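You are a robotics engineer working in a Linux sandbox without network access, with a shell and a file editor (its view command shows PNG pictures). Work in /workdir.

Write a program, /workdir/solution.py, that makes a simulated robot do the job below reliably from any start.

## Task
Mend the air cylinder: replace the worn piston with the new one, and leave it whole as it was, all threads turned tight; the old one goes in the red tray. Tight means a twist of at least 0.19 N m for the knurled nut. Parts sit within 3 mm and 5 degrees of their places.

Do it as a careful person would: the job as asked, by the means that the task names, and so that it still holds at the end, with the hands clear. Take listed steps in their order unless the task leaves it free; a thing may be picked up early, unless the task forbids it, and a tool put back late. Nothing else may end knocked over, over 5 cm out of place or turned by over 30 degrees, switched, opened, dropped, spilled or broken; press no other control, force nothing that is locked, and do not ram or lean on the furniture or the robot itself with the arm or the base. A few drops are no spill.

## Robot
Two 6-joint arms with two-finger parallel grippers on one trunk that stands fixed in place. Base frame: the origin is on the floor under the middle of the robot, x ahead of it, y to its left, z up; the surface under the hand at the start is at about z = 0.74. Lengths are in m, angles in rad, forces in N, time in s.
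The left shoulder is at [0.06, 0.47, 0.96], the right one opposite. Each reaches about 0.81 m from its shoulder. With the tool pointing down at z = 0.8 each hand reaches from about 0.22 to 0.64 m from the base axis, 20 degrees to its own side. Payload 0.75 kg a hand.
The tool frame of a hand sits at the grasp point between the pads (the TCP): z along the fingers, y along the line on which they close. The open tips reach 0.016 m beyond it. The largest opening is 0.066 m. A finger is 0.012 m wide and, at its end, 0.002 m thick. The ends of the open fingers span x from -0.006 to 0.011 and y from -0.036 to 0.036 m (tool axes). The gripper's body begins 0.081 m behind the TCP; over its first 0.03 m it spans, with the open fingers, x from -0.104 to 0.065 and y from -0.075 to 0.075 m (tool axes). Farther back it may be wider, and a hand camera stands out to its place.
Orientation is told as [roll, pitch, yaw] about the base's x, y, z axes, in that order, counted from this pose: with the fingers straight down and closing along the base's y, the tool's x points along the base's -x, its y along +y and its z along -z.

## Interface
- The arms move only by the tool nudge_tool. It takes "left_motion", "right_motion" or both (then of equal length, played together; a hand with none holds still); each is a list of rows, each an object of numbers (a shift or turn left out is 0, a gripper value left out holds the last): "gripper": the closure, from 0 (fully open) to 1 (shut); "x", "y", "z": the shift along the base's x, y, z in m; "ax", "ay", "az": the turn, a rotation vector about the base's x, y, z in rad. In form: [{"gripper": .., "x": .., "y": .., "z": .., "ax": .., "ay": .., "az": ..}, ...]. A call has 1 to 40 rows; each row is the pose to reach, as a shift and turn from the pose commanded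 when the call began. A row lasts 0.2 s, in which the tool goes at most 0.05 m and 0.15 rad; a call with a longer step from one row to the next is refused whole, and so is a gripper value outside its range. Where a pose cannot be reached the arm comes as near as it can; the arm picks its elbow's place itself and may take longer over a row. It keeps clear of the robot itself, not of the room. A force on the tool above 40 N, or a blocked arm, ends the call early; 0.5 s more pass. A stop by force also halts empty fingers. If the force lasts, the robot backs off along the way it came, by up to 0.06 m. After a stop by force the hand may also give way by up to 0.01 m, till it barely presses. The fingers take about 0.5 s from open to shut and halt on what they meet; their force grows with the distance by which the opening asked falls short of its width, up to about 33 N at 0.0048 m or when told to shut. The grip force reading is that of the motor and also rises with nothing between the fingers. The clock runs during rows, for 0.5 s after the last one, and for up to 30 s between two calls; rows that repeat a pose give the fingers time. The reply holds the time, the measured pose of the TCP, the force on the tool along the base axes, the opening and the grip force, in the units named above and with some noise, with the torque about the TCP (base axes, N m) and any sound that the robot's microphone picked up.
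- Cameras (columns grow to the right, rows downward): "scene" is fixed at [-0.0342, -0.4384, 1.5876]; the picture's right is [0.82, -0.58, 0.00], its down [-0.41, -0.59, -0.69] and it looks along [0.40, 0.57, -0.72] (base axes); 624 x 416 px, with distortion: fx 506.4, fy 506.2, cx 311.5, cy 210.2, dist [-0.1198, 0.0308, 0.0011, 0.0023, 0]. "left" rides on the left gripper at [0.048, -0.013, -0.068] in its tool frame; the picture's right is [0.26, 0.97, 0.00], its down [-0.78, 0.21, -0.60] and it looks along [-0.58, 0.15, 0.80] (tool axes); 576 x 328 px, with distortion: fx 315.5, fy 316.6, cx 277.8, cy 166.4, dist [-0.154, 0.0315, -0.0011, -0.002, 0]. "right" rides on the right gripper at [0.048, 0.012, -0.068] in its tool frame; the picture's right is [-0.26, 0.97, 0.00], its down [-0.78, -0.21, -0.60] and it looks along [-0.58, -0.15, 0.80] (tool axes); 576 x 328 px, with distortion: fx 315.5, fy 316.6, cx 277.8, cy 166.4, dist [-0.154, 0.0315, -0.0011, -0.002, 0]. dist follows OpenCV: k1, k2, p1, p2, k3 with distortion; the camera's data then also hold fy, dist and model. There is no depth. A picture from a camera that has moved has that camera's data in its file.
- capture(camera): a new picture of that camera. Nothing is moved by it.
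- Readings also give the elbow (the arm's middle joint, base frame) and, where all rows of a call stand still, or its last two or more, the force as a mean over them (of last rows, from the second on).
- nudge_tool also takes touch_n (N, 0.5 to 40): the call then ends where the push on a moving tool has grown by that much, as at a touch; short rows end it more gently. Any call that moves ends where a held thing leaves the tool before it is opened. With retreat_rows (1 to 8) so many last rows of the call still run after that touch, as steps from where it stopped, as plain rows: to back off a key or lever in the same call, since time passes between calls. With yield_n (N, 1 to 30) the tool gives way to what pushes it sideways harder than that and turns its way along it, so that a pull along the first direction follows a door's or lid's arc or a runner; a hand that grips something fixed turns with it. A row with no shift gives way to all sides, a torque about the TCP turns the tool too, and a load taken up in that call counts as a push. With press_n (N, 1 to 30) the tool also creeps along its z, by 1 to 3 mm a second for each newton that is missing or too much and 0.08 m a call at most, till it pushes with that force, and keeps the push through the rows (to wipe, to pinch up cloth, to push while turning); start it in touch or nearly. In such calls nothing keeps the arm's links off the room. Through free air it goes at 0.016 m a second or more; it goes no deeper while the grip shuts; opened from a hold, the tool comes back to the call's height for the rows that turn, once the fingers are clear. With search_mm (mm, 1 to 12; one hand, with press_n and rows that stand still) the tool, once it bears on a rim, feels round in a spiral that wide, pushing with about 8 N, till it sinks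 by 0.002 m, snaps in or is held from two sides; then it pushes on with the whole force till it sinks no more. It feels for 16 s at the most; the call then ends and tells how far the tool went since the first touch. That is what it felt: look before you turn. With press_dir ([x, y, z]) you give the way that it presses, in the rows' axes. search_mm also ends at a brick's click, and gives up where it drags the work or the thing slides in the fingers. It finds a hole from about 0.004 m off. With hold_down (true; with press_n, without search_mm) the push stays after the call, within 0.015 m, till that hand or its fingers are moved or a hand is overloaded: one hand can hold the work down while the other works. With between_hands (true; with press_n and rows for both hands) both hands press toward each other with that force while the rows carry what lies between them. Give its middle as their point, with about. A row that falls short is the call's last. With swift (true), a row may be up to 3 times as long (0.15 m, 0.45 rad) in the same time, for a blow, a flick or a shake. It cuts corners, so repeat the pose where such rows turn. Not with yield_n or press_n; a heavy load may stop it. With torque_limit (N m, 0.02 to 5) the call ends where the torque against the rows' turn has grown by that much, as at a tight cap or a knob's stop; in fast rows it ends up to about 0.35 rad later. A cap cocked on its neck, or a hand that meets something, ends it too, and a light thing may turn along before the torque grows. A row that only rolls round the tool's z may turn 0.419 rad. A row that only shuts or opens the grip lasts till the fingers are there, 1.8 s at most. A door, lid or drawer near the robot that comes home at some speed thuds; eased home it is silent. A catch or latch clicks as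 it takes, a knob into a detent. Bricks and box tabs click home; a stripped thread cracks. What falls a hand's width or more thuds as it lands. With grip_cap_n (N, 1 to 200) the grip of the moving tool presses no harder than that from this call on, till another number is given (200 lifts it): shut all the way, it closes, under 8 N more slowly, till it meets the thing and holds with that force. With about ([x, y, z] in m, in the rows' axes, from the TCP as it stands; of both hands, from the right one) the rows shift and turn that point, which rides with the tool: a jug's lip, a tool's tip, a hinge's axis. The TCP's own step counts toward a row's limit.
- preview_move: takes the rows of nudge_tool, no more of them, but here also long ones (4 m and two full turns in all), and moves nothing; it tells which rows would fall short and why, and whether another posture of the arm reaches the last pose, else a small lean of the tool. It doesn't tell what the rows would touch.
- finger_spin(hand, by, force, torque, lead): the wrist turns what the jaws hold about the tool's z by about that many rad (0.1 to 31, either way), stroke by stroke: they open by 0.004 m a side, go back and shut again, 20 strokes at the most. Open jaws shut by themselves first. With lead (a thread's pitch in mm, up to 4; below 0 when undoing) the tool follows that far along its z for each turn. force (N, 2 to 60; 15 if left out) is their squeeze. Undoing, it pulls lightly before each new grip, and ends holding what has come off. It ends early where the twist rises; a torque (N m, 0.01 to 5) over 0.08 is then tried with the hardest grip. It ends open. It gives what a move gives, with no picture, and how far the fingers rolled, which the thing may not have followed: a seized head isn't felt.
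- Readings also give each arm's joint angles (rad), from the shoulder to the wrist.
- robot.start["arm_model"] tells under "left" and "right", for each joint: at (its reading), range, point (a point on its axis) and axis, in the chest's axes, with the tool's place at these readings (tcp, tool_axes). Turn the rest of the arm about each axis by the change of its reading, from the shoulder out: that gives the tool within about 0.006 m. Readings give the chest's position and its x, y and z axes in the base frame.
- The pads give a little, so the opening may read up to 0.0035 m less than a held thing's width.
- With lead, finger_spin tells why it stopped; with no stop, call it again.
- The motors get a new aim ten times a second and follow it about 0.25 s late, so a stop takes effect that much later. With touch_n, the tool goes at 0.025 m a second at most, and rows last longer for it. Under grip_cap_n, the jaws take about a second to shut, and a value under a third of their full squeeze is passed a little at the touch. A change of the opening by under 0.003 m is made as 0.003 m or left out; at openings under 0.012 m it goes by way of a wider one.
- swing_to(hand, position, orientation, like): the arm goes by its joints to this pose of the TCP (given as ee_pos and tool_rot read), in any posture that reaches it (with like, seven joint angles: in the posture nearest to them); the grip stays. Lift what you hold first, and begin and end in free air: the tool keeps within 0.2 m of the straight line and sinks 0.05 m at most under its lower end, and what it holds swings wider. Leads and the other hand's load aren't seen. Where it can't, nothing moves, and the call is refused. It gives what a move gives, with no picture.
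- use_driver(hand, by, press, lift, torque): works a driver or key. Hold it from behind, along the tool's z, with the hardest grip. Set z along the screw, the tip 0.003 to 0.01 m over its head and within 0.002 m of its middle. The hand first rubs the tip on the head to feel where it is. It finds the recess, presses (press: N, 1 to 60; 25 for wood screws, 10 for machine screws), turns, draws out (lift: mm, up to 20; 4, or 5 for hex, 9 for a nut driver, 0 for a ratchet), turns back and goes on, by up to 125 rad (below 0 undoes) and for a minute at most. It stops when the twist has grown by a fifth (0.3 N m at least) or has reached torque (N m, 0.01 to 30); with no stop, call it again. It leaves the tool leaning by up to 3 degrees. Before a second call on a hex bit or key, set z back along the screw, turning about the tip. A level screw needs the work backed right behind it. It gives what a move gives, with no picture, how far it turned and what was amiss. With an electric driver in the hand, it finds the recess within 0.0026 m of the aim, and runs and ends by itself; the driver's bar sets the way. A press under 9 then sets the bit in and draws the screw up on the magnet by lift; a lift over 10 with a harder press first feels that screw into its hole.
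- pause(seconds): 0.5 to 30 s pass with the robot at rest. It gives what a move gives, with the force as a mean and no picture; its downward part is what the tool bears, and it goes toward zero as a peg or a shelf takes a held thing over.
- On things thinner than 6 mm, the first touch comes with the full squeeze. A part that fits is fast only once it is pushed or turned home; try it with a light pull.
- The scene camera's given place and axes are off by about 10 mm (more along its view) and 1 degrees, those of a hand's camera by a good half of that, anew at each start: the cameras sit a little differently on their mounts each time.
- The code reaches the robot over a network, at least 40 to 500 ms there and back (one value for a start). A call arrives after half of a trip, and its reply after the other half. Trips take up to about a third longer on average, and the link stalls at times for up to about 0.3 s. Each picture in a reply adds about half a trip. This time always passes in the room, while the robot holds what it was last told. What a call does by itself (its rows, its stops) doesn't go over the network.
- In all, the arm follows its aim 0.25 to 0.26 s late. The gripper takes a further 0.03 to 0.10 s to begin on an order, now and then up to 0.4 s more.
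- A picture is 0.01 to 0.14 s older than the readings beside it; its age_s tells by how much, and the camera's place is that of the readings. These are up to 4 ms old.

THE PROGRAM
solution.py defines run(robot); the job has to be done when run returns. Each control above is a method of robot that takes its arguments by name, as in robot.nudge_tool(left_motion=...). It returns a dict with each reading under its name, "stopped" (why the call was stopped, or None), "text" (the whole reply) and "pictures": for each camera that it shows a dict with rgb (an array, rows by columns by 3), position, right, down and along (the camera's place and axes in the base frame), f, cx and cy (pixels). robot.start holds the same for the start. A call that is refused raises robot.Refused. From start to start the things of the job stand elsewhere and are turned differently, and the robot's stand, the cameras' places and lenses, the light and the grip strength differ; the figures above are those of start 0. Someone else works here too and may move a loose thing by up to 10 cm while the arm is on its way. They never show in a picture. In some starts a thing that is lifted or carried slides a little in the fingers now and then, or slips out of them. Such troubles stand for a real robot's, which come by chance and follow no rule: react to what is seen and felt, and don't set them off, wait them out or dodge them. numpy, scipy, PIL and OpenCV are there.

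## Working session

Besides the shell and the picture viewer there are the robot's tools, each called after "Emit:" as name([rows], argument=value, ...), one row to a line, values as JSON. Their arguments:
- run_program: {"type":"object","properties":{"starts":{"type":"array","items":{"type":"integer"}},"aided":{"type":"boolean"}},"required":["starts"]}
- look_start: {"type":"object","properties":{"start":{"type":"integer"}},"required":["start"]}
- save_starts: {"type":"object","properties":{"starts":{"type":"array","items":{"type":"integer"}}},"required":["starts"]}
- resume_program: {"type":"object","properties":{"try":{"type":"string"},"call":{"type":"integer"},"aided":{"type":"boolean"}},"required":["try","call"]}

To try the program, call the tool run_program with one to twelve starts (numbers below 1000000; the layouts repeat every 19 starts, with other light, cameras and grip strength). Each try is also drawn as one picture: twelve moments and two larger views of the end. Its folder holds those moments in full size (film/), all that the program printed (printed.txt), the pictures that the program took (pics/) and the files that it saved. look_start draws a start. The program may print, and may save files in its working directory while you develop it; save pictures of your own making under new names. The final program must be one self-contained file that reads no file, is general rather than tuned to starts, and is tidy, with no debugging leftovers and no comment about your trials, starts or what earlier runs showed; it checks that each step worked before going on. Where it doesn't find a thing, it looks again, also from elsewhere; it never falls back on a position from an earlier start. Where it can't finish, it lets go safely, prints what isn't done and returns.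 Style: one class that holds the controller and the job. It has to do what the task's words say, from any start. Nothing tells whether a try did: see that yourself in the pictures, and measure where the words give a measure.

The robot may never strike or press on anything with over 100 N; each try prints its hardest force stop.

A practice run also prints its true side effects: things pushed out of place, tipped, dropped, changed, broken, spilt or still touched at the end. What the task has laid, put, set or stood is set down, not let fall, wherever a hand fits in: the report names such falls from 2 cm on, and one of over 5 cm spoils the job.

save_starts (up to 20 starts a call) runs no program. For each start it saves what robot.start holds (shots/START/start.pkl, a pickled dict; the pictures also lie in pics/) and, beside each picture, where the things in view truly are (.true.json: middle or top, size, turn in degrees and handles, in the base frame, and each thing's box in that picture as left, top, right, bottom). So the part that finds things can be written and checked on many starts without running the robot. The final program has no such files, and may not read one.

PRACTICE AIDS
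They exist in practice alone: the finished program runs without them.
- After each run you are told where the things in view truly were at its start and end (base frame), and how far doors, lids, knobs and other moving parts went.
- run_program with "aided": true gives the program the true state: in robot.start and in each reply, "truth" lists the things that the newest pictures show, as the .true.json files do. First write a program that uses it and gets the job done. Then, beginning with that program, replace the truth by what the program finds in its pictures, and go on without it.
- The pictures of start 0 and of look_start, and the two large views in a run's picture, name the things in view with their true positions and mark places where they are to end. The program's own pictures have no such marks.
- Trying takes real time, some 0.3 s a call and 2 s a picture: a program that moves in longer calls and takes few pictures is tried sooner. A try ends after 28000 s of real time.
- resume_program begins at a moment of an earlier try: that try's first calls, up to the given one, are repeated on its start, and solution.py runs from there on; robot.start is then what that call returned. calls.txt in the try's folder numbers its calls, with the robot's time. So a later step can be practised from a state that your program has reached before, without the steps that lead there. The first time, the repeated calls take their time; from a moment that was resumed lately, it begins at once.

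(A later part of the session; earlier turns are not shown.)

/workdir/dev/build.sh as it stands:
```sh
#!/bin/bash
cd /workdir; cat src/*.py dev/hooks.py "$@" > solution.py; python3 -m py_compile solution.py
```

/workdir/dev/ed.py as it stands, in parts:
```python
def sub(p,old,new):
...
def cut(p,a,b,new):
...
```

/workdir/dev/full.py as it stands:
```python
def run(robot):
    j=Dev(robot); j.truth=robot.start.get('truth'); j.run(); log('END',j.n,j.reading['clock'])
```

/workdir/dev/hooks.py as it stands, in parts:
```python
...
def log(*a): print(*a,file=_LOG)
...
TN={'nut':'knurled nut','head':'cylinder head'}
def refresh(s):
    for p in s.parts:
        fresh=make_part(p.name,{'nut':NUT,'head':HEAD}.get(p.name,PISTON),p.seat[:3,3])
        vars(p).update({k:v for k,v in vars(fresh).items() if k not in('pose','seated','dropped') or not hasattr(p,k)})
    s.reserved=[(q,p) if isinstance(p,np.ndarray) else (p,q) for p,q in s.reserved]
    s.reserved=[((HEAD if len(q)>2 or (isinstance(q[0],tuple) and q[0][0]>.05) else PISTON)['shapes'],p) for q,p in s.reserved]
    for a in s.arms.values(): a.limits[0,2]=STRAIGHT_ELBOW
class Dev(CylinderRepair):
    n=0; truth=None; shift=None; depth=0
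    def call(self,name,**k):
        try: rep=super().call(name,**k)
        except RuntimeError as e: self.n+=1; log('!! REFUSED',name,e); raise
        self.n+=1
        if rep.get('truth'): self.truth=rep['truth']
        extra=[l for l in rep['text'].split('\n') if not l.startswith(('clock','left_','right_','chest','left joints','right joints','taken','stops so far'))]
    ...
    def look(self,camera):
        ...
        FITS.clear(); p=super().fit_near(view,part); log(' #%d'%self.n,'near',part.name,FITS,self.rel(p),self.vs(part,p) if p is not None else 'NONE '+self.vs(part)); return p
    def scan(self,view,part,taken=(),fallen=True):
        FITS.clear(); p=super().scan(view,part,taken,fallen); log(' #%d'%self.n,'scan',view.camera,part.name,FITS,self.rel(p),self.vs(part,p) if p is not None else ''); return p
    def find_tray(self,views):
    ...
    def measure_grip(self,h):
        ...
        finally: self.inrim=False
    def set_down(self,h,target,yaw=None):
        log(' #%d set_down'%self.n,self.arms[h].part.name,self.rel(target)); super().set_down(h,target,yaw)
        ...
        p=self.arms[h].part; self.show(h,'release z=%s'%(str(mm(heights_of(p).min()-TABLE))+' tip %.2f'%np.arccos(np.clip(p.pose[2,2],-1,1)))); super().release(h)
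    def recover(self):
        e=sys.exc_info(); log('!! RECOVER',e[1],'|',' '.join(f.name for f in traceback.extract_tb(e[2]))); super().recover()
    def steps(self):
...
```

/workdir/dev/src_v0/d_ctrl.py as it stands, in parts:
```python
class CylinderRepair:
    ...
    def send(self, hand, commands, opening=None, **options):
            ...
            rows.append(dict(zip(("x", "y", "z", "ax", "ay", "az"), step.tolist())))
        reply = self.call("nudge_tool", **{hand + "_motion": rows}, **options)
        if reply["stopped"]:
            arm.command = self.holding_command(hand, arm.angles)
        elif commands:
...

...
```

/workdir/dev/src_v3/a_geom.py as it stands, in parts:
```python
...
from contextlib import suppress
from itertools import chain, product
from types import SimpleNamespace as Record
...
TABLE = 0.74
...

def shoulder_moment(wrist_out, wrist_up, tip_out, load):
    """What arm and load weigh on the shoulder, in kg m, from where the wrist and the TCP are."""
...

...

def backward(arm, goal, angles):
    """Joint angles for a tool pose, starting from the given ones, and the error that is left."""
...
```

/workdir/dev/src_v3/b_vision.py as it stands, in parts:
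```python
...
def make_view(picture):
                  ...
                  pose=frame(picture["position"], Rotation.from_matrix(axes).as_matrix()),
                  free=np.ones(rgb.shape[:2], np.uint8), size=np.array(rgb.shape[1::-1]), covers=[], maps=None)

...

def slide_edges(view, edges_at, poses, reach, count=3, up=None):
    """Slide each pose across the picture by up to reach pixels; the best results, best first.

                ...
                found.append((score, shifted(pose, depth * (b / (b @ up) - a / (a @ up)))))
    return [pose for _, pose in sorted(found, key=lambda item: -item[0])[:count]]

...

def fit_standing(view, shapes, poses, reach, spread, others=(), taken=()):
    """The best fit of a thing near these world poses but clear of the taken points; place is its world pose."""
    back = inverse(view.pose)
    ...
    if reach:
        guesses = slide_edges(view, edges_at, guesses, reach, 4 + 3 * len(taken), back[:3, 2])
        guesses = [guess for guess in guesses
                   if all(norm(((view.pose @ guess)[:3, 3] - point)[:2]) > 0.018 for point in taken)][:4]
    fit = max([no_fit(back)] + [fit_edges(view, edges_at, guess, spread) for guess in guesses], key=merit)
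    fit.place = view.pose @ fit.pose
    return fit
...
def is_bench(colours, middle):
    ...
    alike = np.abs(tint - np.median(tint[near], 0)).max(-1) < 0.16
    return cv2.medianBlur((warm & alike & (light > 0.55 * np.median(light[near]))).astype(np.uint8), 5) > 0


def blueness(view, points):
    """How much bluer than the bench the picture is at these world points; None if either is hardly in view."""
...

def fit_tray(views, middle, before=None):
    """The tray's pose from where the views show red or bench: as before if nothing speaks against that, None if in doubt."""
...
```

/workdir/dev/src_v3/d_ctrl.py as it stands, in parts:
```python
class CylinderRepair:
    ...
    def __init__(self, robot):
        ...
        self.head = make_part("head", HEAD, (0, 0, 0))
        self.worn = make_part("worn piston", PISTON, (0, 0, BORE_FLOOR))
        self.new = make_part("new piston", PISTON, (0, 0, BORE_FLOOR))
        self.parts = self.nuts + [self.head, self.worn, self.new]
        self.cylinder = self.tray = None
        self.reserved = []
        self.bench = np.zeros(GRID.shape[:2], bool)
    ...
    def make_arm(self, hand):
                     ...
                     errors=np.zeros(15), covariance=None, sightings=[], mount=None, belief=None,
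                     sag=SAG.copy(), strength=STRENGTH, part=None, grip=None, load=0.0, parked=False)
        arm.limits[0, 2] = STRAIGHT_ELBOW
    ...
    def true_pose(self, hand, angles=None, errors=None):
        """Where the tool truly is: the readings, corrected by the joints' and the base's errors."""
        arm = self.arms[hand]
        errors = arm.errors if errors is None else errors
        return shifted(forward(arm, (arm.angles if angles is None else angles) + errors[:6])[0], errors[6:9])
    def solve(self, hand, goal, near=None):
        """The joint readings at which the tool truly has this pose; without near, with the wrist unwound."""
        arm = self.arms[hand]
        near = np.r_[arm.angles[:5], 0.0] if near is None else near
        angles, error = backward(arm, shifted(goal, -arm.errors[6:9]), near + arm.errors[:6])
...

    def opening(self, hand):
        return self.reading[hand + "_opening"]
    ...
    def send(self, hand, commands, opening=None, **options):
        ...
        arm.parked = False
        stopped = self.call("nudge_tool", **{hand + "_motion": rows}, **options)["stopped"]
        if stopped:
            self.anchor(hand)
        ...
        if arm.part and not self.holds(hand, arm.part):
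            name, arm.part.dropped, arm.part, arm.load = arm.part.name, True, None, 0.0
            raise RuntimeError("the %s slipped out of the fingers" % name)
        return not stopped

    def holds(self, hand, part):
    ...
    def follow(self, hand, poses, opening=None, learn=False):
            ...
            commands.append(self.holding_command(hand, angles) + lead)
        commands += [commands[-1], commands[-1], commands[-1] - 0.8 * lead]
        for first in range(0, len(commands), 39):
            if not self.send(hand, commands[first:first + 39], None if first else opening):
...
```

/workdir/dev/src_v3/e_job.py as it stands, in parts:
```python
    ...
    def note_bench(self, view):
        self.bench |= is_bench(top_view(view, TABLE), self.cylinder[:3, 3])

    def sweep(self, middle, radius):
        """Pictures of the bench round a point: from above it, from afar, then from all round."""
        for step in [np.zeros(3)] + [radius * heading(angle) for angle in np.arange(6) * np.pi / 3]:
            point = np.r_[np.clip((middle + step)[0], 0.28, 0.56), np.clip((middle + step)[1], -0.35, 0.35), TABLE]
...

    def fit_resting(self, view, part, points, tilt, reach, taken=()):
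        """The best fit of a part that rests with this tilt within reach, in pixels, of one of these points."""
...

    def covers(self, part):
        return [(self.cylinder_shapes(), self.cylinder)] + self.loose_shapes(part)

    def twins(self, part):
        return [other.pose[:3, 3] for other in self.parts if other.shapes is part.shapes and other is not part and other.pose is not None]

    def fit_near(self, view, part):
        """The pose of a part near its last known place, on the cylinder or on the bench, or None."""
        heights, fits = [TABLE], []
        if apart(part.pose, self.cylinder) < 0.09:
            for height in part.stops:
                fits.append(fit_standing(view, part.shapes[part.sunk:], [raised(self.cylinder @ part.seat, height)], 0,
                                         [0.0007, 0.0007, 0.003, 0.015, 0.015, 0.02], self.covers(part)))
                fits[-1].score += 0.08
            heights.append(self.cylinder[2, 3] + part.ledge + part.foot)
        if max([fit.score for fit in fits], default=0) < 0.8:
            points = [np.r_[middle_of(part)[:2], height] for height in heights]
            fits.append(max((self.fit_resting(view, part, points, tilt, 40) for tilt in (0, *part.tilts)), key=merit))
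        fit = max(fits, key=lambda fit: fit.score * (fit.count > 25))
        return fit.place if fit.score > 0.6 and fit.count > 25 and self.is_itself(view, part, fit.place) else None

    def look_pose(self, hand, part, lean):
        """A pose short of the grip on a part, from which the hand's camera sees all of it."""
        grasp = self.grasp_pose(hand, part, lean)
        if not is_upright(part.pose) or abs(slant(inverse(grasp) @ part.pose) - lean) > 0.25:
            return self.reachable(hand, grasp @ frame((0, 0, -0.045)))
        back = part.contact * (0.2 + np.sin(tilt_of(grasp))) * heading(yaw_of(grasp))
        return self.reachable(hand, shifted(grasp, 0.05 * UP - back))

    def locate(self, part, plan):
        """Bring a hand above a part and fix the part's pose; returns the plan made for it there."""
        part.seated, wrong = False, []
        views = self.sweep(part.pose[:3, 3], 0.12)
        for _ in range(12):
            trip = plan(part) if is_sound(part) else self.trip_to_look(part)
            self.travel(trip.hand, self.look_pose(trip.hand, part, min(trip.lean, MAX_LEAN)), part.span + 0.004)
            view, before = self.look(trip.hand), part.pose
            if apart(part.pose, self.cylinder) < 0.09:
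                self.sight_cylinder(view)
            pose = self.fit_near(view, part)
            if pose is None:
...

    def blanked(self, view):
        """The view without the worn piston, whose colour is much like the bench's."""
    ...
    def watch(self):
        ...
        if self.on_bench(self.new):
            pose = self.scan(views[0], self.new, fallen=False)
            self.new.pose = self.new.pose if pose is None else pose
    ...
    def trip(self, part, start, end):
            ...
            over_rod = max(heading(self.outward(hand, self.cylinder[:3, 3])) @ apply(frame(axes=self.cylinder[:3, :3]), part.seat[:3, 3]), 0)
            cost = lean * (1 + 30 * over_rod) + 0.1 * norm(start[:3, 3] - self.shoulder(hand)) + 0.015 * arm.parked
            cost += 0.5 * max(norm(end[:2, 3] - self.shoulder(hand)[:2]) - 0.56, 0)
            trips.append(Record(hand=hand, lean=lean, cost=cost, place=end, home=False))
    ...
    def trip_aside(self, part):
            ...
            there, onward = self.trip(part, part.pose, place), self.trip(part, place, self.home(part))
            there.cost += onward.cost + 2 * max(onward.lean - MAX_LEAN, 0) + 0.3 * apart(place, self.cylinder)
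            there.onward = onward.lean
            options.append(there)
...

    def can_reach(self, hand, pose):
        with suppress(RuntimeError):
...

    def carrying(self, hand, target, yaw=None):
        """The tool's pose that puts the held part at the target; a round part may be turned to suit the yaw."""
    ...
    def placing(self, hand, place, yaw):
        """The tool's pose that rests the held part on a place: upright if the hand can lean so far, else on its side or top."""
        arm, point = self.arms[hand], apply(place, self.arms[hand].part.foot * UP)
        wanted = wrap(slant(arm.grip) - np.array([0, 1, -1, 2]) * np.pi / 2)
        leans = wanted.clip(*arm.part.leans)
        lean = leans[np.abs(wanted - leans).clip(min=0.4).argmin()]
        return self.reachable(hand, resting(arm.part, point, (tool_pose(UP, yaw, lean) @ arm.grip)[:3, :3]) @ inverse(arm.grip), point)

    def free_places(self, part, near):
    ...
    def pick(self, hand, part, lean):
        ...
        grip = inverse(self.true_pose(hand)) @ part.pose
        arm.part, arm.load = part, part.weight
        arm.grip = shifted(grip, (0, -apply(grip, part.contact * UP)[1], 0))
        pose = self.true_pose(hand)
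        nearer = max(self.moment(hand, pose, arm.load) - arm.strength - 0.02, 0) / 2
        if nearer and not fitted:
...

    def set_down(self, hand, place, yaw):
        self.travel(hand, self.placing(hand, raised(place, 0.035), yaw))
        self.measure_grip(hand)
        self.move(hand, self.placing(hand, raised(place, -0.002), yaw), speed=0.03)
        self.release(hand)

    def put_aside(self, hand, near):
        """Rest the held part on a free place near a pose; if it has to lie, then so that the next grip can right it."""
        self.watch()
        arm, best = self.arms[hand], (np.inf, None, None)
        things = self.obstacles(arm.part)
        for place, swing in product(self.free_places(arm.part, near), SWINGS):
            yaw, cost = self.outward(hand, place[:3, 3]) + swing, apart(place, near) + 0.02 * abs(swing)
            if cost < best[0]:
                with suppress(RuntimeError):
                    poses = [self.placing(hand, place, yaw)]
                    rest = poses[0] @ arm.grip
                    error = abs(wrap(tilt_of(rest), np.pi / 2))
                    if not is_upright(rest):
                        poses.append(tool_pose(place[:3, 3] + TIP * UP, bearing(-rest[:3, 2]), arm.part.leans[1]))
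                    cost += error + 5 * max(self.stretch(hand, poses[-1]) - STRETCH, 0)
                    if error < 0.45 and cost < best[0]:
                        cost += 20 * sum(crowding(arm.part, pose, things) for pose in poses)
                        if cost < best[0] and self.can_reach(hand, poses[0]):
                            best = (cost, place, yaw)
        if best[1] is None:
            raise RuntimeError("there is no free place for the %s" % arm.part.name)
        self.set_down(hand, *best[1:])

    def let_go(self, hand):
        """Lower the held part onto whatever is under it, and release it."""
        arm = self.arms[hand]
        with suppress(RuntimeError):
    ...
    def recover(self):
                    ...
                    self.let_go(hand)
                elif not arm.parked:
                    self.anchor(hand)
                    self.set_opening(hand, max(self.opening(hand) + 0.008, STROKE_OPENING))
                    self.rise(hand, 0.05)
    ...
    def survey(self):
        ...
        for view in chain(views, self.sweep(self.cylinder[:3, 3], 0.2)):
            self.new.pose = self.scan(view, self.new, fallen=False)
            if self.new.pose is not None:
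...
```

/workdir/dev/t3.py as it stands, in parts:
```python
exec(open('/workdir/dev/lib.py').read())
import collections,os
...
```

```bash
cd /workdir; cat dev/ed.py; cat > /tmp/e1.py <<'EOF'
exec(open('/workdir/dev/ed.py').read())
# ---- geometry
sub(A,"from itertools import chain, product","from itertools import chain, islice, product")
sub(A,'''def shoulder_moment(''','''def meets_platform(tool):
    """Whether the hand comes too near to the platform that carries the arms."""
    points = apply(tool, [(0, 0, -0.083), (-0.06, 0, -0.154)])
    return (points[:, 0] < np.interp(points[:, 2], (0.8, 0.9, 0.93), (0.255, 0.215, 0.0))).any()


def shoulder_moment(''')
# ---- vision
sub(B,"covers=[], maps=None)","covers=[], maps=None, tone=None)")
sub(B,'''def slide_edges(view, edges_at, poses, reach, count=3, up=None):
    """Slide each pose across the picture by up to reach pixels; the best results, best first.''','''def slide_edges(view, edges_at, poses, reach, count=3, up=None, allowed=lambda pose: True):
    """Slide each pose across the picture by up to reach pixels; the best results that are allowed, best first.''')
sub(B,"    return [pose for _, pose in sorted(found, key=lambda item: -item[0])[:count]]",
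"    return list(islice(filter(allowed, (pose for _, pose in sorted(found, key=lambda item: -item[0])[:400])), count))")
sub(B,'''def fit_standing(view, shapes, poses, reach, spread, others=(), taken=()):
    """The best fit of a thing near these world poses but clear of the taken points; place is its world pose."""''',
'''def fit_standing(view, shapes, poses, reach, spread, others=(), allowed=lambda place: True):
    """The best fit of a thing near these world poses that is allowed; place is its world pose."""''')
sub(B,'''        guesses = slide_edges(view, edges_at, guesses, reach, 4 + 3 * len(taken), back[:3, 2])
        guesses = [guess for guess in guesses
                   if all(norm(((view.pose @ guess)[:3, 3] - point)[:2]) > 0.018 for point in taken)][:4]
    fit = max([no_fit(back)] + [fit_edges(view, edges_at, guess, spread) for guess in guesses], key=merit)
''','''        guesses = slide_edges(view, edges_at, guesses, reach, 4, back[:3, 2], lambda pose: allowed(view.pose @ pose))
    fits = [fit_edges(view, edges_at, guess, spread) for guess in guesses]
    fit = max([no_fit(back)] + [fit for fit in fits if allowed(view.pose @ fit.pose)], key=merit)
''')
sub(B,"    return cv2.medianBlur((warm & alike & (light > 0.55 * np.median(light[near]))).astype(np.uint8), 5) > 0",
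"    return cv2.medianBlur((warm & alike & (light > 0.55 * np.median(light[near]))).astype(np.uint8), 5) > 0")
s=open(B).read(); a=s.index('def blueness'); b=s.index('def fit_tray')
s=s[:a]+'''def tone_at(view, points, middle):
    """How light and how blue the picture is at these world points, beside the bench round the middle; None if unseen."""
    if view.tone is None:
        colours = top_view(view, TABLE)
        view.tone = colours[is_bench(colours, middle)]
    pixels = project(view, apply(inverse(view.pose), points))
    pixels = pixels[in_view(view, pixels)].round().astype(int)
    colours = view.image[pixels[:, 1], pixels[:, 0]][view.free[pixels[:, 1], pixels[:, 0]] > 0]
    if len(colours) < 0.3 * len(points) or len(view.tone) < 50:
        return None
    view.tone = np.median(view.tone, 0)[None].repeat(50, 0)
    ratio = (np.median(colours, 0) + 1) / view.tone[0]
    return np.array([ratio.mean(), ratio[2] / ratio[0]])


'''+s[b:]
open(B,'w').write(s)
EOF
cat > /tmp/e1b.py <<'EOF'
exec(open('/workdir/dev/ed.py').read())
s=open(B).read(); a=s.index('def tone_at'); b=s.index('def fit_tray')
s=s[:a]+'''def bench_colour(view, middle):
    """The bench's colour round the middle, or None if the picture shows too little of it."""
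    colours = top_view(view, TABLE)
    colours = colours[is_bench(colours, middle) & (colours.min(-1) > 0)]
    return np.median(colours, 0) if len(colours) > 50 else None


def has_tone(view, part, pose, bench):
    """Whether the picture is as light and as blue, beside the bench's colour, as the part would be in this pose."""
    pixels = project(view, apply(inverse(view.pose) @ pose, part.patch))
    columns, rows = pixels[in_view(view, pixels)].round().astype(int).T
    colours = view.image[rows, columns][view.free[rows, columns] > 0]
    if len(colours) < 0.3 * len(pixels) or bench is None:
        return False
    ratio = (np.median(colours, 0) + 1) / bench
    return ratio.mean() < part.light and part.blue[0] < ratio[2] / ratio[0] < part.blue[1]


'''+s[b:]
s=s.replace("covers=[], maps=None, tone=None)","covers=[], maps=None)")
open(B,'w').write(s)
EOF
python3 /tmp/e1.py; python3 /tmp/e1b.py; cat src/c_parts.py | head -60
```

```text
def sub(p,old,new):
    s=open(p).read(); assert s.count(old)>=1,(p,old); open(p,'w').write(s.replace(old,new))
def cut(p,a,b,new):
    s=open(p).read(); i=s.index(a); k=s.index(b,i+1); open(p,'w').write(s[:i]+new+s[k:])
A,B,C,D,J,H=['/workdir/'+f for f in ('src/a_geom.py','src/b_vision.py','src/c_parts.py','src/d_ctrl.py','src/e_job.py','dev/hooks.py')]


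# ---------------------------------------------------------------------------------- the parts
# The cylinder's and the head's frames lie in the head's top face, a nut's and a piston's in its foot.

HEAD_TOP = 0.098                              # above the bench
STUDS = [np.array([x, y, 0.0]) for x, y in ((-0.038, -0.038), (0.038, 0.038), (-0.038, 0.038), (0.038, -0.038))]
STUD_TOP = 0.014
THREAD = 0.0075                               # a nut's travel from the start of the thread to its seat
LEAD = 0.00125 / (2 * np.pi)                  # its travel for each radian
MOUTH_TOP = -0.016
BORE_FLOOR = -0.068
ROD_TOP = 0.057
TRAY_SIZE = np.array([0.15, 0.14, 0.03])
TRAY_FLOOR = 0.004
RUST = 1.31                                   # a worn piston's disc is less blue than this, beside the bench

BODY = [box((-0.056, -0.072, -HEAD_TOP), (0.056, 0.072, -0.088)), plate(0.05, 0.05, 0.008, -0.088, BORE_FLOOR),
        rod((0, 0), 0.045, BORE_FLOOR, MOUTH_TOP), *(rod(stud, 0.0036, BORE_FLOOR, 0.0, ends=(False, False)) for stud in STUDS)]
MOUTH = [ring((0, 0), 0.0422, MOUTH_TOP)]
COVER = [plate(0.05, 0.05, 0.0085, -0.016, 0.0), rod((0, 0), 0.018, 0.0, 0.0168)]
TRAY = [box(TRAY_SIZE * (-0.5, -0.5, 0) + inset, TRAY_SIZE * (0.5, 0.5, 1) - cut) for inset, cut in
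        (((0, 0, 0), (0, 0, 0.026)), ((0.144, 0, 0), 0), ((0, 0.134, 0), 0), (0, (0.144, 0, 0)), (0, (0, 0.134, 0)))]


def nut_shapes(centre):
    return [rod(centre, 0.01225, 0.006, 0.017, dark=1), ring(centre, 0.0044, 0.017),
            rod(centre, 0.008, 0.0, 0.006, ends=(True, False)), ring(centre, 0.0045, 0.0)]


# foot, contact, tips: heights of the underside, of the grip's middle and of the fingers' ends;
# width, span: the opening when held and when approached; leans: how far the hand can lean to set it down;
# swing: the step in which its pivoting in the fingers is searched; sway: lean kept in hand to right it;
# draw: the lift that frees it from the cylinder; stops: heights above its seat where it may stay;
# sunk: how many of its shapes are out of sight on its seat; ledge: where on the cylinder it may land;
# yaws: the turns to search when it stands; tilts: the other ways in which it can lie.
NUT = dict(shapes=nut_shapes((0, 0)), foot=0.0, contact=0.0115, tips=0.002, width=0.0238, span=0.034, weight=0.0,
           leans=(-0.62, 0.75), swing=0.15, sway=0.0, draw=0.012, stops=(0, 0.0025, 0.005, THREAD, 0.011),
           sunk=0, ledge=0.0, yaws=(0,), tilts=(np.pi / 2, np.pi, 0.95))
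HEAD = dict(shapes=COVER + [ring((0, 0), 0.0084, 0.0172)] + [ring(stud, 0.0046, 0.0) for stud in STUDS],
            foot=-0.016, contact=0.011, tips=0.0025, width=0.0357, span=0.052, weight=5.0,
            leans=(-0.6, 0.75), swing=0.07, sway=0.1, draw=0.09, stops=(0, 0.01, 0.02, 0.03),
            sunk=0, ledge=0.03, yaws=(0, -0.15, 0.15, -0.3, 0.3, -0.45, 0.45, -0.6, 0.6, -0.75, 0.75), tilts=())
PISTON = dict(shapes=[rod((0, 0), 0.0395, 0.0015, 0.02), rod((0, 0), 0.008, 0.02, 0.1235)],
              foot=0.0, contact=0.098, tips=0.086, width=0.0155, span=0.044, weight=4.5,
              leans=(-1.1, 1.1), swing=0.05, sway=0.06, draw=0.1, stops=(0, 0.017, 0.034, 0.05),
              sunk=1, ledge=MOUTH_TOP, yaws=(0,), tilts=(1.865,))


def make_part(name, kind, seat):
    outline = np.concatenate([shape.corners for shape in kind["shapes"] if shape.planes is not None] + [[kind["foot"] * UP]])
    return Record(name=name, seat=frame(seat), pose=None, seated=kind is not PISTON, dropped=False, outline=outline,
                  radius=np.linalg.norm(outline[:, :2], axis=1).max(), hand=hand_points(kind["span"]), **kind)


def middle_of(part):
    """The point by which a part is gripped."""
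    return apply(part.pose, part.contact * UP)
```

```bash
cd /workdir; cat > /tmp/e2.py <<'EOF'
exec(open('/workdir/dev/ed.py').read())
# ---- parts
sub(C,"RUST = 1.31                                   # a worn piston's disc is less blue than this, beside the bench\n","")
sub(C,"# yaws: the turns to search when it stands; tilts: the other ways in which it can lie.",
"# yaws: the turns to search when it stands; stances: the tilts at which it can rest, each with its leeway;\n# patch: points of its body, whose colour, beside the bench's, is under light and within blue.")
sub(C,"sunk=0, ledge=0.0, yaws=(0,), tilts=(np.pi / 2, np.pi, 0.95))","sunk=0, ledge=0.0, yaws=(0,), stances=((0, 0.012), (np.pi / 2, 0.012), (0.87, 0.08), (np.pi, 0.012)),\n           patch=circle((0, 0), 0.008, 0.0115)[:, :3], light=0.6, blue=(0.8, 3.0))")
sub(C,"0.75, 0.75), tilts=())","0.75, 0.75), stances=((0, 0.012),),\n            patch=circle((0, 0), 0.034, -0.004)[:, :3], light=3.0, blue=(1.25, 3.0))")
sub(C,"yaws=(0,), tilts=(1.865,))","yaws=(0,), stances=((0, 0.012), (1.865, 0.03), (0.4, 0.15)),\n              patch=circle((0, 0), 0.026, 0.012)[:, :3], light=3.0, blue=(1.33, 3.0))\nWORN_PISTON = dict(PISTON, light=1.0, blue=(1.07, 1.33))")
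sub(C,"seated=kind is not PISTON,","seated=not kind[\"sunk\"],")
sub(C,'''def middle_of(part):
    """The point by which a part is gripped."""
    return apply(part.pose, part.contact * UP)
''','''def middle_of(part):
    """The point by which a part is gripped."""
    return apply(part.pose, part.contact * UP)


def agrees(part, pose):
    """Whether a pose is about the one that a part is believed to have."""
    return part.pose is not None and norm(pose[:3, 3] - part.pose[:3, 3]) < 0.012 and pose[:3, 2] @ part.pose[:3, 2] > 0.9
''')
# ---- controller
sub(D,'make_part("worn piston", PISTON,','make_part("worn piston", WORN_PISTON,')
sub(D,"load=0.0, parked=False)","load=0.0, parked=False, setbacks=0)")
sub(D,"        self.cylinder = self.tray = None\n","        self.cylinder = self.tray = self.bench_edge = None\n")
cut(D,'        near = np.r_[arm.angles[:5], 0.0] if near is None','    def opening(','''        for start in [np.r_[arm.angles[:5], roll] for roll in (0, -2, 2)] if near is None else [near]:
            angles, error = backward(arm, shifted(goal, -arm.errors[6:9]), start + arm.errors[:6])
            if error < 1e-3:
                return angles - arm.errors[:6]
        raise RuntimeError("a pose is out of the %s arm's reach" % hand)

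    def can_reach(self, hand, *poses):
        with suppress(RuntimeError):
            return all(self.stretch(hand, pose) < STRETCH + 0.002
                       and not meets_platform(forward(self.arms[hand], self.solve(hand, pose))[0]) for pose in poses)
        return False

''')
sub(D,'''"""The joint readings at which the tool truly has this pose; without near, with the wrist unwound."""''','''"""The joint readings at which the tool truly has this pose; without near, with the wrist wound as it needs to be."""''')
sub(D,'''        stopped = self.call("nudge_tool", **{hand + "_motion": rows}, **options)["stopped"]
''','''        reply = self.call("nudge_tool", **{hand + "_motion": rows}, **options)
        stopped = reply["stopped"] or "out of reach" in reply["text"]
''')
sub(D,'''            name, arm.part.dropped, arm.part, arm.load = arm.part.name, True, None, 0.0
            raise RuntimeError("the %s slipped out of the fingers" % name)
        return not stopped
''','''            part, arm.part, arm.load = arm.part, None, 0.0
            self.note_fall(part)
            raise RuntimeError("the %s slipped out of the fingers" % part.name)
        return not stopped

    def note_fall(self, part):
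        """Expect a part that has left the fingers on what was under it."""
        point, over = part.pose[:3, 3], apart(part.pose, self.cylinder) < 0.06
        height = self.cylinder[2, 3] + part.ledge if over else TABLE - part.foot
        part.pose = frame(np.r_[point[:2], min(height, point[2])], turn(bearing(part.pose[:3, 0]) * UP))
        part.dropped = True
''')
sub(D,'''        commands += [commands[-1], commands[-1], commands[-1] - 0.8 * lead]
''','''        commands = short_steps(arm, commands + [commands[-1], commands[-1], commands[-1] - 0.8 * lead])
''')
sub(A,'''def backward(arm, goal, angles):''','''def short_steps(arm, commands):
    """The commands, with more between them where a step would be too long for a row."""
    steps = [arm.command]
    for command in commands:
        way = pose_error(forward(arm, command)[0], forward(arm, steps[-1])[0])
        steps += list(np.linspace(steps[-1], command, int(max(norm(way[:3]) / 0.046, norm(way[3:]) / 0.14)) + 2)[1:])
    return steps[1:]


def backward(arm, goal, angles):''')
# ---- job
sub(J,'''        self.bench |= is_bench(top_view(view, TABLE), self.cylinder[:3, 3])
''','''        self.bench |= is_bench(top_view(view, TABLE), self.cylinder[:3, 3])
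        beside = self.bench & (np.abs(GRID[..., 1] - self.cylinder[1, 3]) < 0.2)
        if beside.any():
            self.bench_edge = np.percentile(GRID[beside][:, 0], 0.5)
''')
cut(J,'    def fit_resting(','    def blanked(','''    def covers(self, part):
        return [(self.cylinder_shapes(), self.cylinder)] + self.loose_shapes(part)

    def plausibility(self, view, part, wrong=()):
        """A test of poses: could the part be there, away from its twins and the wrong points, and has it the colour for it?"""
        bench = bench_colour(view, self.cylinder[:3, 3])
        twins = [middle_of(other) for other in self.parts
                 if other.shapes is part.shapes and other is not part and other.pose is not None]

        def is_plausible(pose):
            middle, outline = apply(pose, part.contact * UP), apply(pose, part.outline)
            away = middle - self.cylinder[:3, 3]
            if away[0] > 0.22 or abs(away[1]) > 0.38 or any(norm((middle - point)[:2]) < 0.012 for point in [*twins, *wrong]):
                return False
            if outline[:, 2].min() > TABLE + 0.04 and apart(pose, self.cylinder) > 0.065:
                return False
            return agrees(part, pose) or (has_tone(view, part, pose, bench)
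                                          and gaps(outline, [(BODY + COVER * self.head.seated, self.cylinder)]).min() > -0.008)

        return is_plausible

    def fit_resting(self, view, part, points, stance, reach, allowed):
        """The best fit of a part that rests in this stance within reach, in pixels, of one of these points."""
        (tilt, leeway), spin = stance, bearing((self.cylinder if part.pose is None else part.pose)[:3, 0])
        yaws = np.arange(0, 2 * np.pi, 3 * part.swing / np.sin(tilt)) if tilt else part.yaws
        poses = [resting(part, point, turn((spin + yaw) * UP) @ turn((0, tilt, 0))) for point in points for yaw in yaws]
        spread = spread_about(frame(part.contact * UP, turn((0, -tilt, 0))), [0.006, 0.006, 0.001 + 0.04 * leeway, leeway, leeway, 0.2])
        return fit_standing(view, part.shapes, poses, reach, spread, self.covers(part), allowed)

    def scan(self, view, part, wrong=(), stances=3):
        """The pose of a part that is somewhere in a view, on the bench or on the cylinder, or None."""
        middle, radius = (self.cylinder, 0.45) if part.pose is None else (part.pose, 0.3)
        points = [*scan_places(view, TABLE, middle[:3, 3], radius)]
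        if part.dropped:
            points += [apply(self.cylinder, (x, y, part.ledge + part.foot)) for x, y in product((-0.033, 0, 0.033), repeat=2)]
        allowed = self.plausibility(view, part, wrong)
        for stance in part.stances[:stances]:
            fit = self.fit_resting(view, part, points, stance, 22, allowed)
            if fit.score > 0.62 and merit(fit) > part.proof:
                return fit.place
        return None

    def fit_near(self, view, part):
        """The pose of a part near its last known place, on the cylinder or on the bench, or None."""
        heights, fits = [TABLE], []
        if apart(part.pose, self.cylinder) < 0.09:
            for height in part.stops:
                fits.append(fit_standing(view, part.shapes[part.sunk:], [raised(self.cylinder @ part.seat, height)], 0,
                                         [0.0007, 0.0007, 0.003, 0.015, 0.015, 0.02], self.covers(part)))
                fits[-1].score += 0.08
            heights.append(self.cylinder[2, 3] + part.ledge + part.foot)
        if max([fit.score for fit in fits], default=0) < 0.8:
            points, allowed = [np.r_[middle_of(part)[:2], height] for height in heights], self.plausibility(view, part)
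            fits.append(max((self.fit_resting(view, part, points, stance, 50, allowed) for stance in part.stances), key=merit))
        fit = max(fits, key=lambda fit: fit.score * (fit.count > 25))
        return fit.place if fit.score > 0.6 and fit.count > 25 else None

    def look_pose(self, hand, part, lean):
        """A pose short of the grip on a part and clear of all else, from which the hand's camera sees all of it."""
        grasp, things = self.grasp_pose(hand, part, lean), self.obstacles(part)
        if not is_upright(part.pose) or abs(slant(inverse(grasp) @ part.pose) - lean) > 0.25:
            pose = grasp @ frame((0, 0, -0.045))
        else:
            pose = shifted(grasp, 0.05 * UP - part.contact * (0.2 + np.sin(tilt_of(grasp))) * heading(yaw_of(grasp)))
        pose = self.reachable(hand, pose)
        while gaps(apply(pose, part.hand), things).min() < 0.003:
            pose = self.reachable(hand, raised(pose, 0.01))
        return pose

    def locate(self, part, plan):
        """Bring a hand above a part and fix the part's pose; returns the plan made for it there."""
        part.seated, first, wrong = False, part.pose, []
        views = self.sweep(part.pose[:3, 3], 0.12)
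        for _ in range(12):
            trip = plan(part) if is_sound(part) else self.trip_to_look(part)
            self.travel(trip.hand, self.look_pose(trip.hand, part, min(trip.lean, MAX_LEAN)), part.span + 0.004)
            view = self.look(trip.hand)
            if apart(part.pose, self.cylinder) < 0.09:
                self.sight_cylinder(view)
            pose = self.fit_near(view, part)
            if pose is not None and agrees(part, pose):
                part.pose = pose
                return trip
            if pose is None:
                wrong += [middle_of(part)] * (part.pose is not first)
                pose = next((pose for view in chain([view], views) if (pose := self.scan(view, part, wrong)) is not None), None)
                if pose is None:
                    break
            part.pose = pose
        part.pose = first
        raise RuntimeError("the %s is not to be found" % part.name)

''')
sub(J,"self.scan(views[0], self.new, fallen=False)","self.scan(views[0], self.new, stances=1)")
sub(J,"self.scan(view, self.new, fallen=False)","self.scan(view, self.new, stances=1)")
sub(C,"light=0.6,","proof=3.4, light=0.6,"); sub(C,"light=3.0, blue=(1.25","proof=6.0, light=3.0, blue=(1.25"); sub(C,"light=3.0, blue=(1.33","proof=6.0, light=3.0, blue=(1.33")
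sub(C,"# patch: points","# proof: the merit that a fit from afar needs; patch: points")
sub(J,"0.015 * arm.parked\n","0.015 * arm.parked + 0.05 * arm.setbacks\n")
sub(J,"+ 0.3 * apart(place, self.cylinder)\n","+ 0.3 * apart(place, self.cylinder) + self.exposure(place)\n")
cut(J,'    def can_reach(','    def carrying(','''    def exposure(self, place):
        """A cost for places so near the bench's edge that a part which falls there might roll off."""
        return 2 * max(self.bench_edge + 0.11 - place[0, 3], 0)

    def grasp_pose(self, hand, part, lean):
        """The tool's pose for gripping a part, clear of other things; after setbacks, another than the best."""
        out, things, fitted = self.outward(hand, part.pose[:3, 3]), self.obstacles(part), self.height_on_seat(part) < np.inf
        if part is self.head:
            yaws = [self.outward(hand, self.cylinder[:3, 3]) + bearing(part.pose[:3, 0]) - bearing(self.cylinder[:3, 0])]
        else:
            yaws = [out] if fitted else out + SWINGS[np.abs(SWINGS) * lean < 0.25]
        poses = [self.reachable(hand, gripping(part, tool_pose(UP, yaw, lean)[:3, :3]), middle_of(part)) for yaw in yaws]
        poses.sort(key=lambda pose: round(crowding(part, pose, things) + 0.01 * (tilt_of(pose) - lean), 3))
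        if fitted:
            return poses[0]
        options = (pose for pose in chain(poses * bool(is_upright(part.pose)), self.other_grasps(hand, part))
                   if gaps(apply(pose, part.hand[4:]), things).min() > 0.002 and self.can_reach(hand, pose))
        return [poses[0], *islice(options, 1 + self.arms[hand].setbacks // 2)][-1]

    def other_grasps(self, hand, part):
        """Grips from all sides on a fallen or cramped part: first those that have room and let it be stood up."""
        things, axis, options = self.obstacles(part), part.pose[:3, 2], []
        for yaw, lean, side in product(bearing(axis) + np.arange(16) * np.pi / 8, (0.06, 0.35, 0.62, 0.75), (1, -1)):
            along = tool_pose(UP, yaw, lean)[:3, 2]
            across = side * np.cross(along, axis) / max(norm(np.cross(along, axis)), 1e-9)
            if abs(across[2]) < 0.36 and across.any():
                pose = gripping(part, np.c_[np.cross(across, along), across, along])
                held = slant(inverse(pose) @ part.pose)
                cost = crowding(part, pose, things) + crowding(part, pose @ frame((0, 0, -0.045)), things)
                cost += 0.02 * abs(held - np.clip(held, *part.leans)) + 0.02 * abs(across[2]) + 0.003 * lean
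                options.append((cost + 0.001 * angle_between(pose, self.true_pose(hand)), pose))
        yield from (pose for _, pose in sorted(options, key=lambda option: option[0]))

''')
sub(J,'''        arm, point = self.arms[hand], apply(place, self.arms[hand].part.foot * UP)
''','''        arm = self.arms[hand]
''')
sub(J,'''        return self.reachable(hand, resting(arm.part, point, (tool_pose(UP, yaw, lean) @ arm.grip)[:3, :3]) @ inverse(arm.grip), point)
''','''        return resting(arm.part, apply(place, arm.part.foot * UP), (tool_pose(UP, yaw, lean) @ arm.grip)[:3, :3]) @ inverse(arm.grip)
''')
cut(J,'    def set_down(','    def let_go(','''    def set_down(self, hand, place, yaw):
        def hovering(height):
            return self.reachable(hand, raised(self.placing(hand, place, yaw), height), place[:3, 3] + height * UP)

        self.travel(hand, hovering(0.035))
        self.measure_grip(hand)
        self.move(hand, hovering(-0.002), speed=0.03)
        self.release(hand)

    def put_aside(self, hand, near):
        """Rest the held part on a free place near a pose; if it has to lie, then so that the next grip can right it."""
        self.watch()
        arm, best = self.arms[hand], (np.inf, None, None)
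        things = self.obstacles(arm.part)
        for place, swing in product(self.free_places(arm.part, near), SWINGS):
            yaw, cost = self.outward(hand, place[:3, 3]) + swing, apart(place, near) + 0.02 * abs(swing) + self.exposure(place)
            if cost < best[0]:
                poses = [self.placing(hand, place, yaw)]
                rest = poses[0] @ arm.grip
                if not is_upright(rest):
                    poses.append(tool_pose(place[:3, 3] + TIP * UP, bearing(-rest[:3, 2]), arm.part.leans[1]))
                excess = max(max(self.stretch(hand, pose) for pose in poses) - STRETCH, 0)
                cost += 5 * excess
                if excess < 0.03 and cost < best[0]:
                    cost += 20 * sum(crowding(arm.part, pose, things) for pose in poses)
                    if cost < best[0] and self.can_reach(hand, *(self.reachable(hand, pose, place[:3, 3]) for pose in poses)):
                        best = (cost, place, yaw)
        if best[1] is None:
            raise RuntimeError("there is no free place for the %s" % arm.part.name)
        self.set_down(hand, *best[1:])

''')
sub(J,'''            grasp = self.grasp_pose(hand, part, lean)
            above =''','''            grasp = self.grasp_pose(hand, part, lean)
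            if not fitted and gaps(apply(grasp, part.hand), [(self.cylinder_shapes(), self.cylinder)]).min() < 0:
                raise RuntimeError("there is no room to grip the %s" % part.name)
            above =''')
sub(J,'''        arm.part, arm.load = part, part.weight
''','''        arm.part, arm.load = part, part.weight
        for other in self.arms.values():
            other.setbacks = 0
''')
sub(J,'''                elif not arm.parked:
''','''                elif not arm.parked:
                    arm.setbacks += 1
''')
# ---- hooks
sub(H,'''    def scan(self,view,part,taken=(),fallen=True):
        FITS.clear(); p=super().scan(view,part,taken,fallen)''','''    def scan(self,view,part,wrong=(),stances=3):
        FITS.clear(); p=super().scan(view,part,wrong,stances)''')
for f in (H,'/workdir/dev/lib.py'):
    s=open(f).read(); i=s.index('def refresh'); k=s.index("    for a in s.arms.values(): a.limits[0,2]=STRAIGHT_ELBOW")
    s=s[:i]+'''def refresh(s):
    for p in s.parts:
        fresh=make_part(p.name,{'nut':NUT,'head':HEAD,'worn piston':WORN_PISTON}.get(p.name,PISTON),p.seat[:3,3])
        vars(p).update({k:v for k,v in vars(fresh).items() if k not in('pose','seated','dropped') or not hasattr(p,k)})
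    s.reserved=[((HEAD if len(q)>2 else PISTON)['shapes'],p) for q,p in s.reserved]
    if s.cylinder is not None: s.bench_edge=np.percentile(GRID[s.bench&(np.abs(GRID[...,1]-s.cylinder[1,3])<.2)][:,0],.5)
    for a in s.arms.values(): a.setbacks=getattr(a,'setbacks',0)
'''+s[k:]
    open(f,'w').write(s)
sub(H,'''    def recover(self):
''','''    recs=0; maxrecs=9; maxclock=2500
    def recover(self):
        self.recs+=1
        if self.recs>self.maxrecs: log('!! ABORT',sys.exc_info()[1]); raise Abort()
''')
sub(H,"        self.n+=1\n        if rep.get('truth')","        self.n+=1\n        if self.reading['clock']>self.maxclock: log('!! ABORT clock'); raise Abort()\n        if rep.get('truth')")
sub(H,"class Dev(CylinderRepair):","class Abort(Exception): pass\nclass Dev(CylinderRepair):")
open('/workdir/dev/full.py','w').write('''def run(robot):
    j=Dev(robot); j.truth=robot.start.get('truth')
    with suppress(Abort): j.run()
    log('END',j.n,j.reading['clock'])
''')
EOF
python3 /tmp/e2.py; dev/build.sh dev/full.py; grep -n "def set_down" -A3 dev/hooks.py
```

```text
102:    def set_down(self,h,target,yaw=None):
103-        log(' #%d set_down'%self.n,self.arms[h].part.name,self.rel(target)); super().set_down(h,target,yaw)
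104-    def release(self,h):
105-        p=self.arms[h].part; self.show(h,'release z=%s'%(str(mm(heights_of(p).min()-TABLE))+' tip %.2f'%np.arccos(np.clip(p.pose[2,2],-1,1)))); super().release(h)
```

```bash
cd /workdir; ls; wc -l src/*.py dev/*.py; ls runs | tail -30
```

```text
__pycache__
dev
pics
runs
shots
solution.py
src
start0
   227 src/a_geom.py
   382 src/b_vision.py
    96 src/c_parts.py
   357 src/d_ctrl.py
   668 src/e_job.py
    85 dev/an1.py
    15 dev/an10.py
    23 dev/an11.py
     8 dev/an12.py
    16 dev/an13.py
    30 dev/an2.py
    32 dev/an3.py
    26 dev/an4.py
    24 dev/an5.py
    44 dev/an6.py
    21 dev/an7.py
    22 dev/an8.py
    24 dev/an9.py
    10 dev/crop.py
    24 dev/e10.py
    35 dev/e11.py
    46 dev/e12.py
    20 dev/e13.py
    16 dev/e14.py
    30 dev/e2.py
    26 dev/e3.py
    29 dev/e4.py
    36 dev/e5.py
    41 dev/e6.py
    32 dev/e7.py
    39 dev/e8.py
    30 dev/e9.py
     5 dev/ed.py
     4 dev/full.py
   126 dev/hooks.py
    28 dev/hull.py
    60 dev/kin.py
    34 dev/lib.py
    15 dev/mont.py
    10 dev/moved.py
     3 dev/part.py
    13 dev/t1.py
     6 dev/t2.py
    36 dev/t3.py
    11 dev/t4.py
    20 dev/t_fing.py
    29 dev/t_geo.py
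    32 dev/t_geo2.py
    33 dev/t_geo3.py
    15 dev/t_nut.py
    23 dev/t_scan.py
    80 dev/vis.py
    10 dev/x25.py
    13 dev/x30.py
    17 dev/x31.py
  3137 total
021_start13
022_start0
023_start13
024_start13
024_start18
024_start3
024_start4
025_start4
026_start10
026_start15
026_start2
026_start3
026_start4
026_start5
027_start0
027_start1
027_start10
027_start11
027_start13
027_start15
027_start17
027_start18
027_start2
027_start3
027_start4
027_start7
028_start0
029_start1
029_start2
029_start3
```

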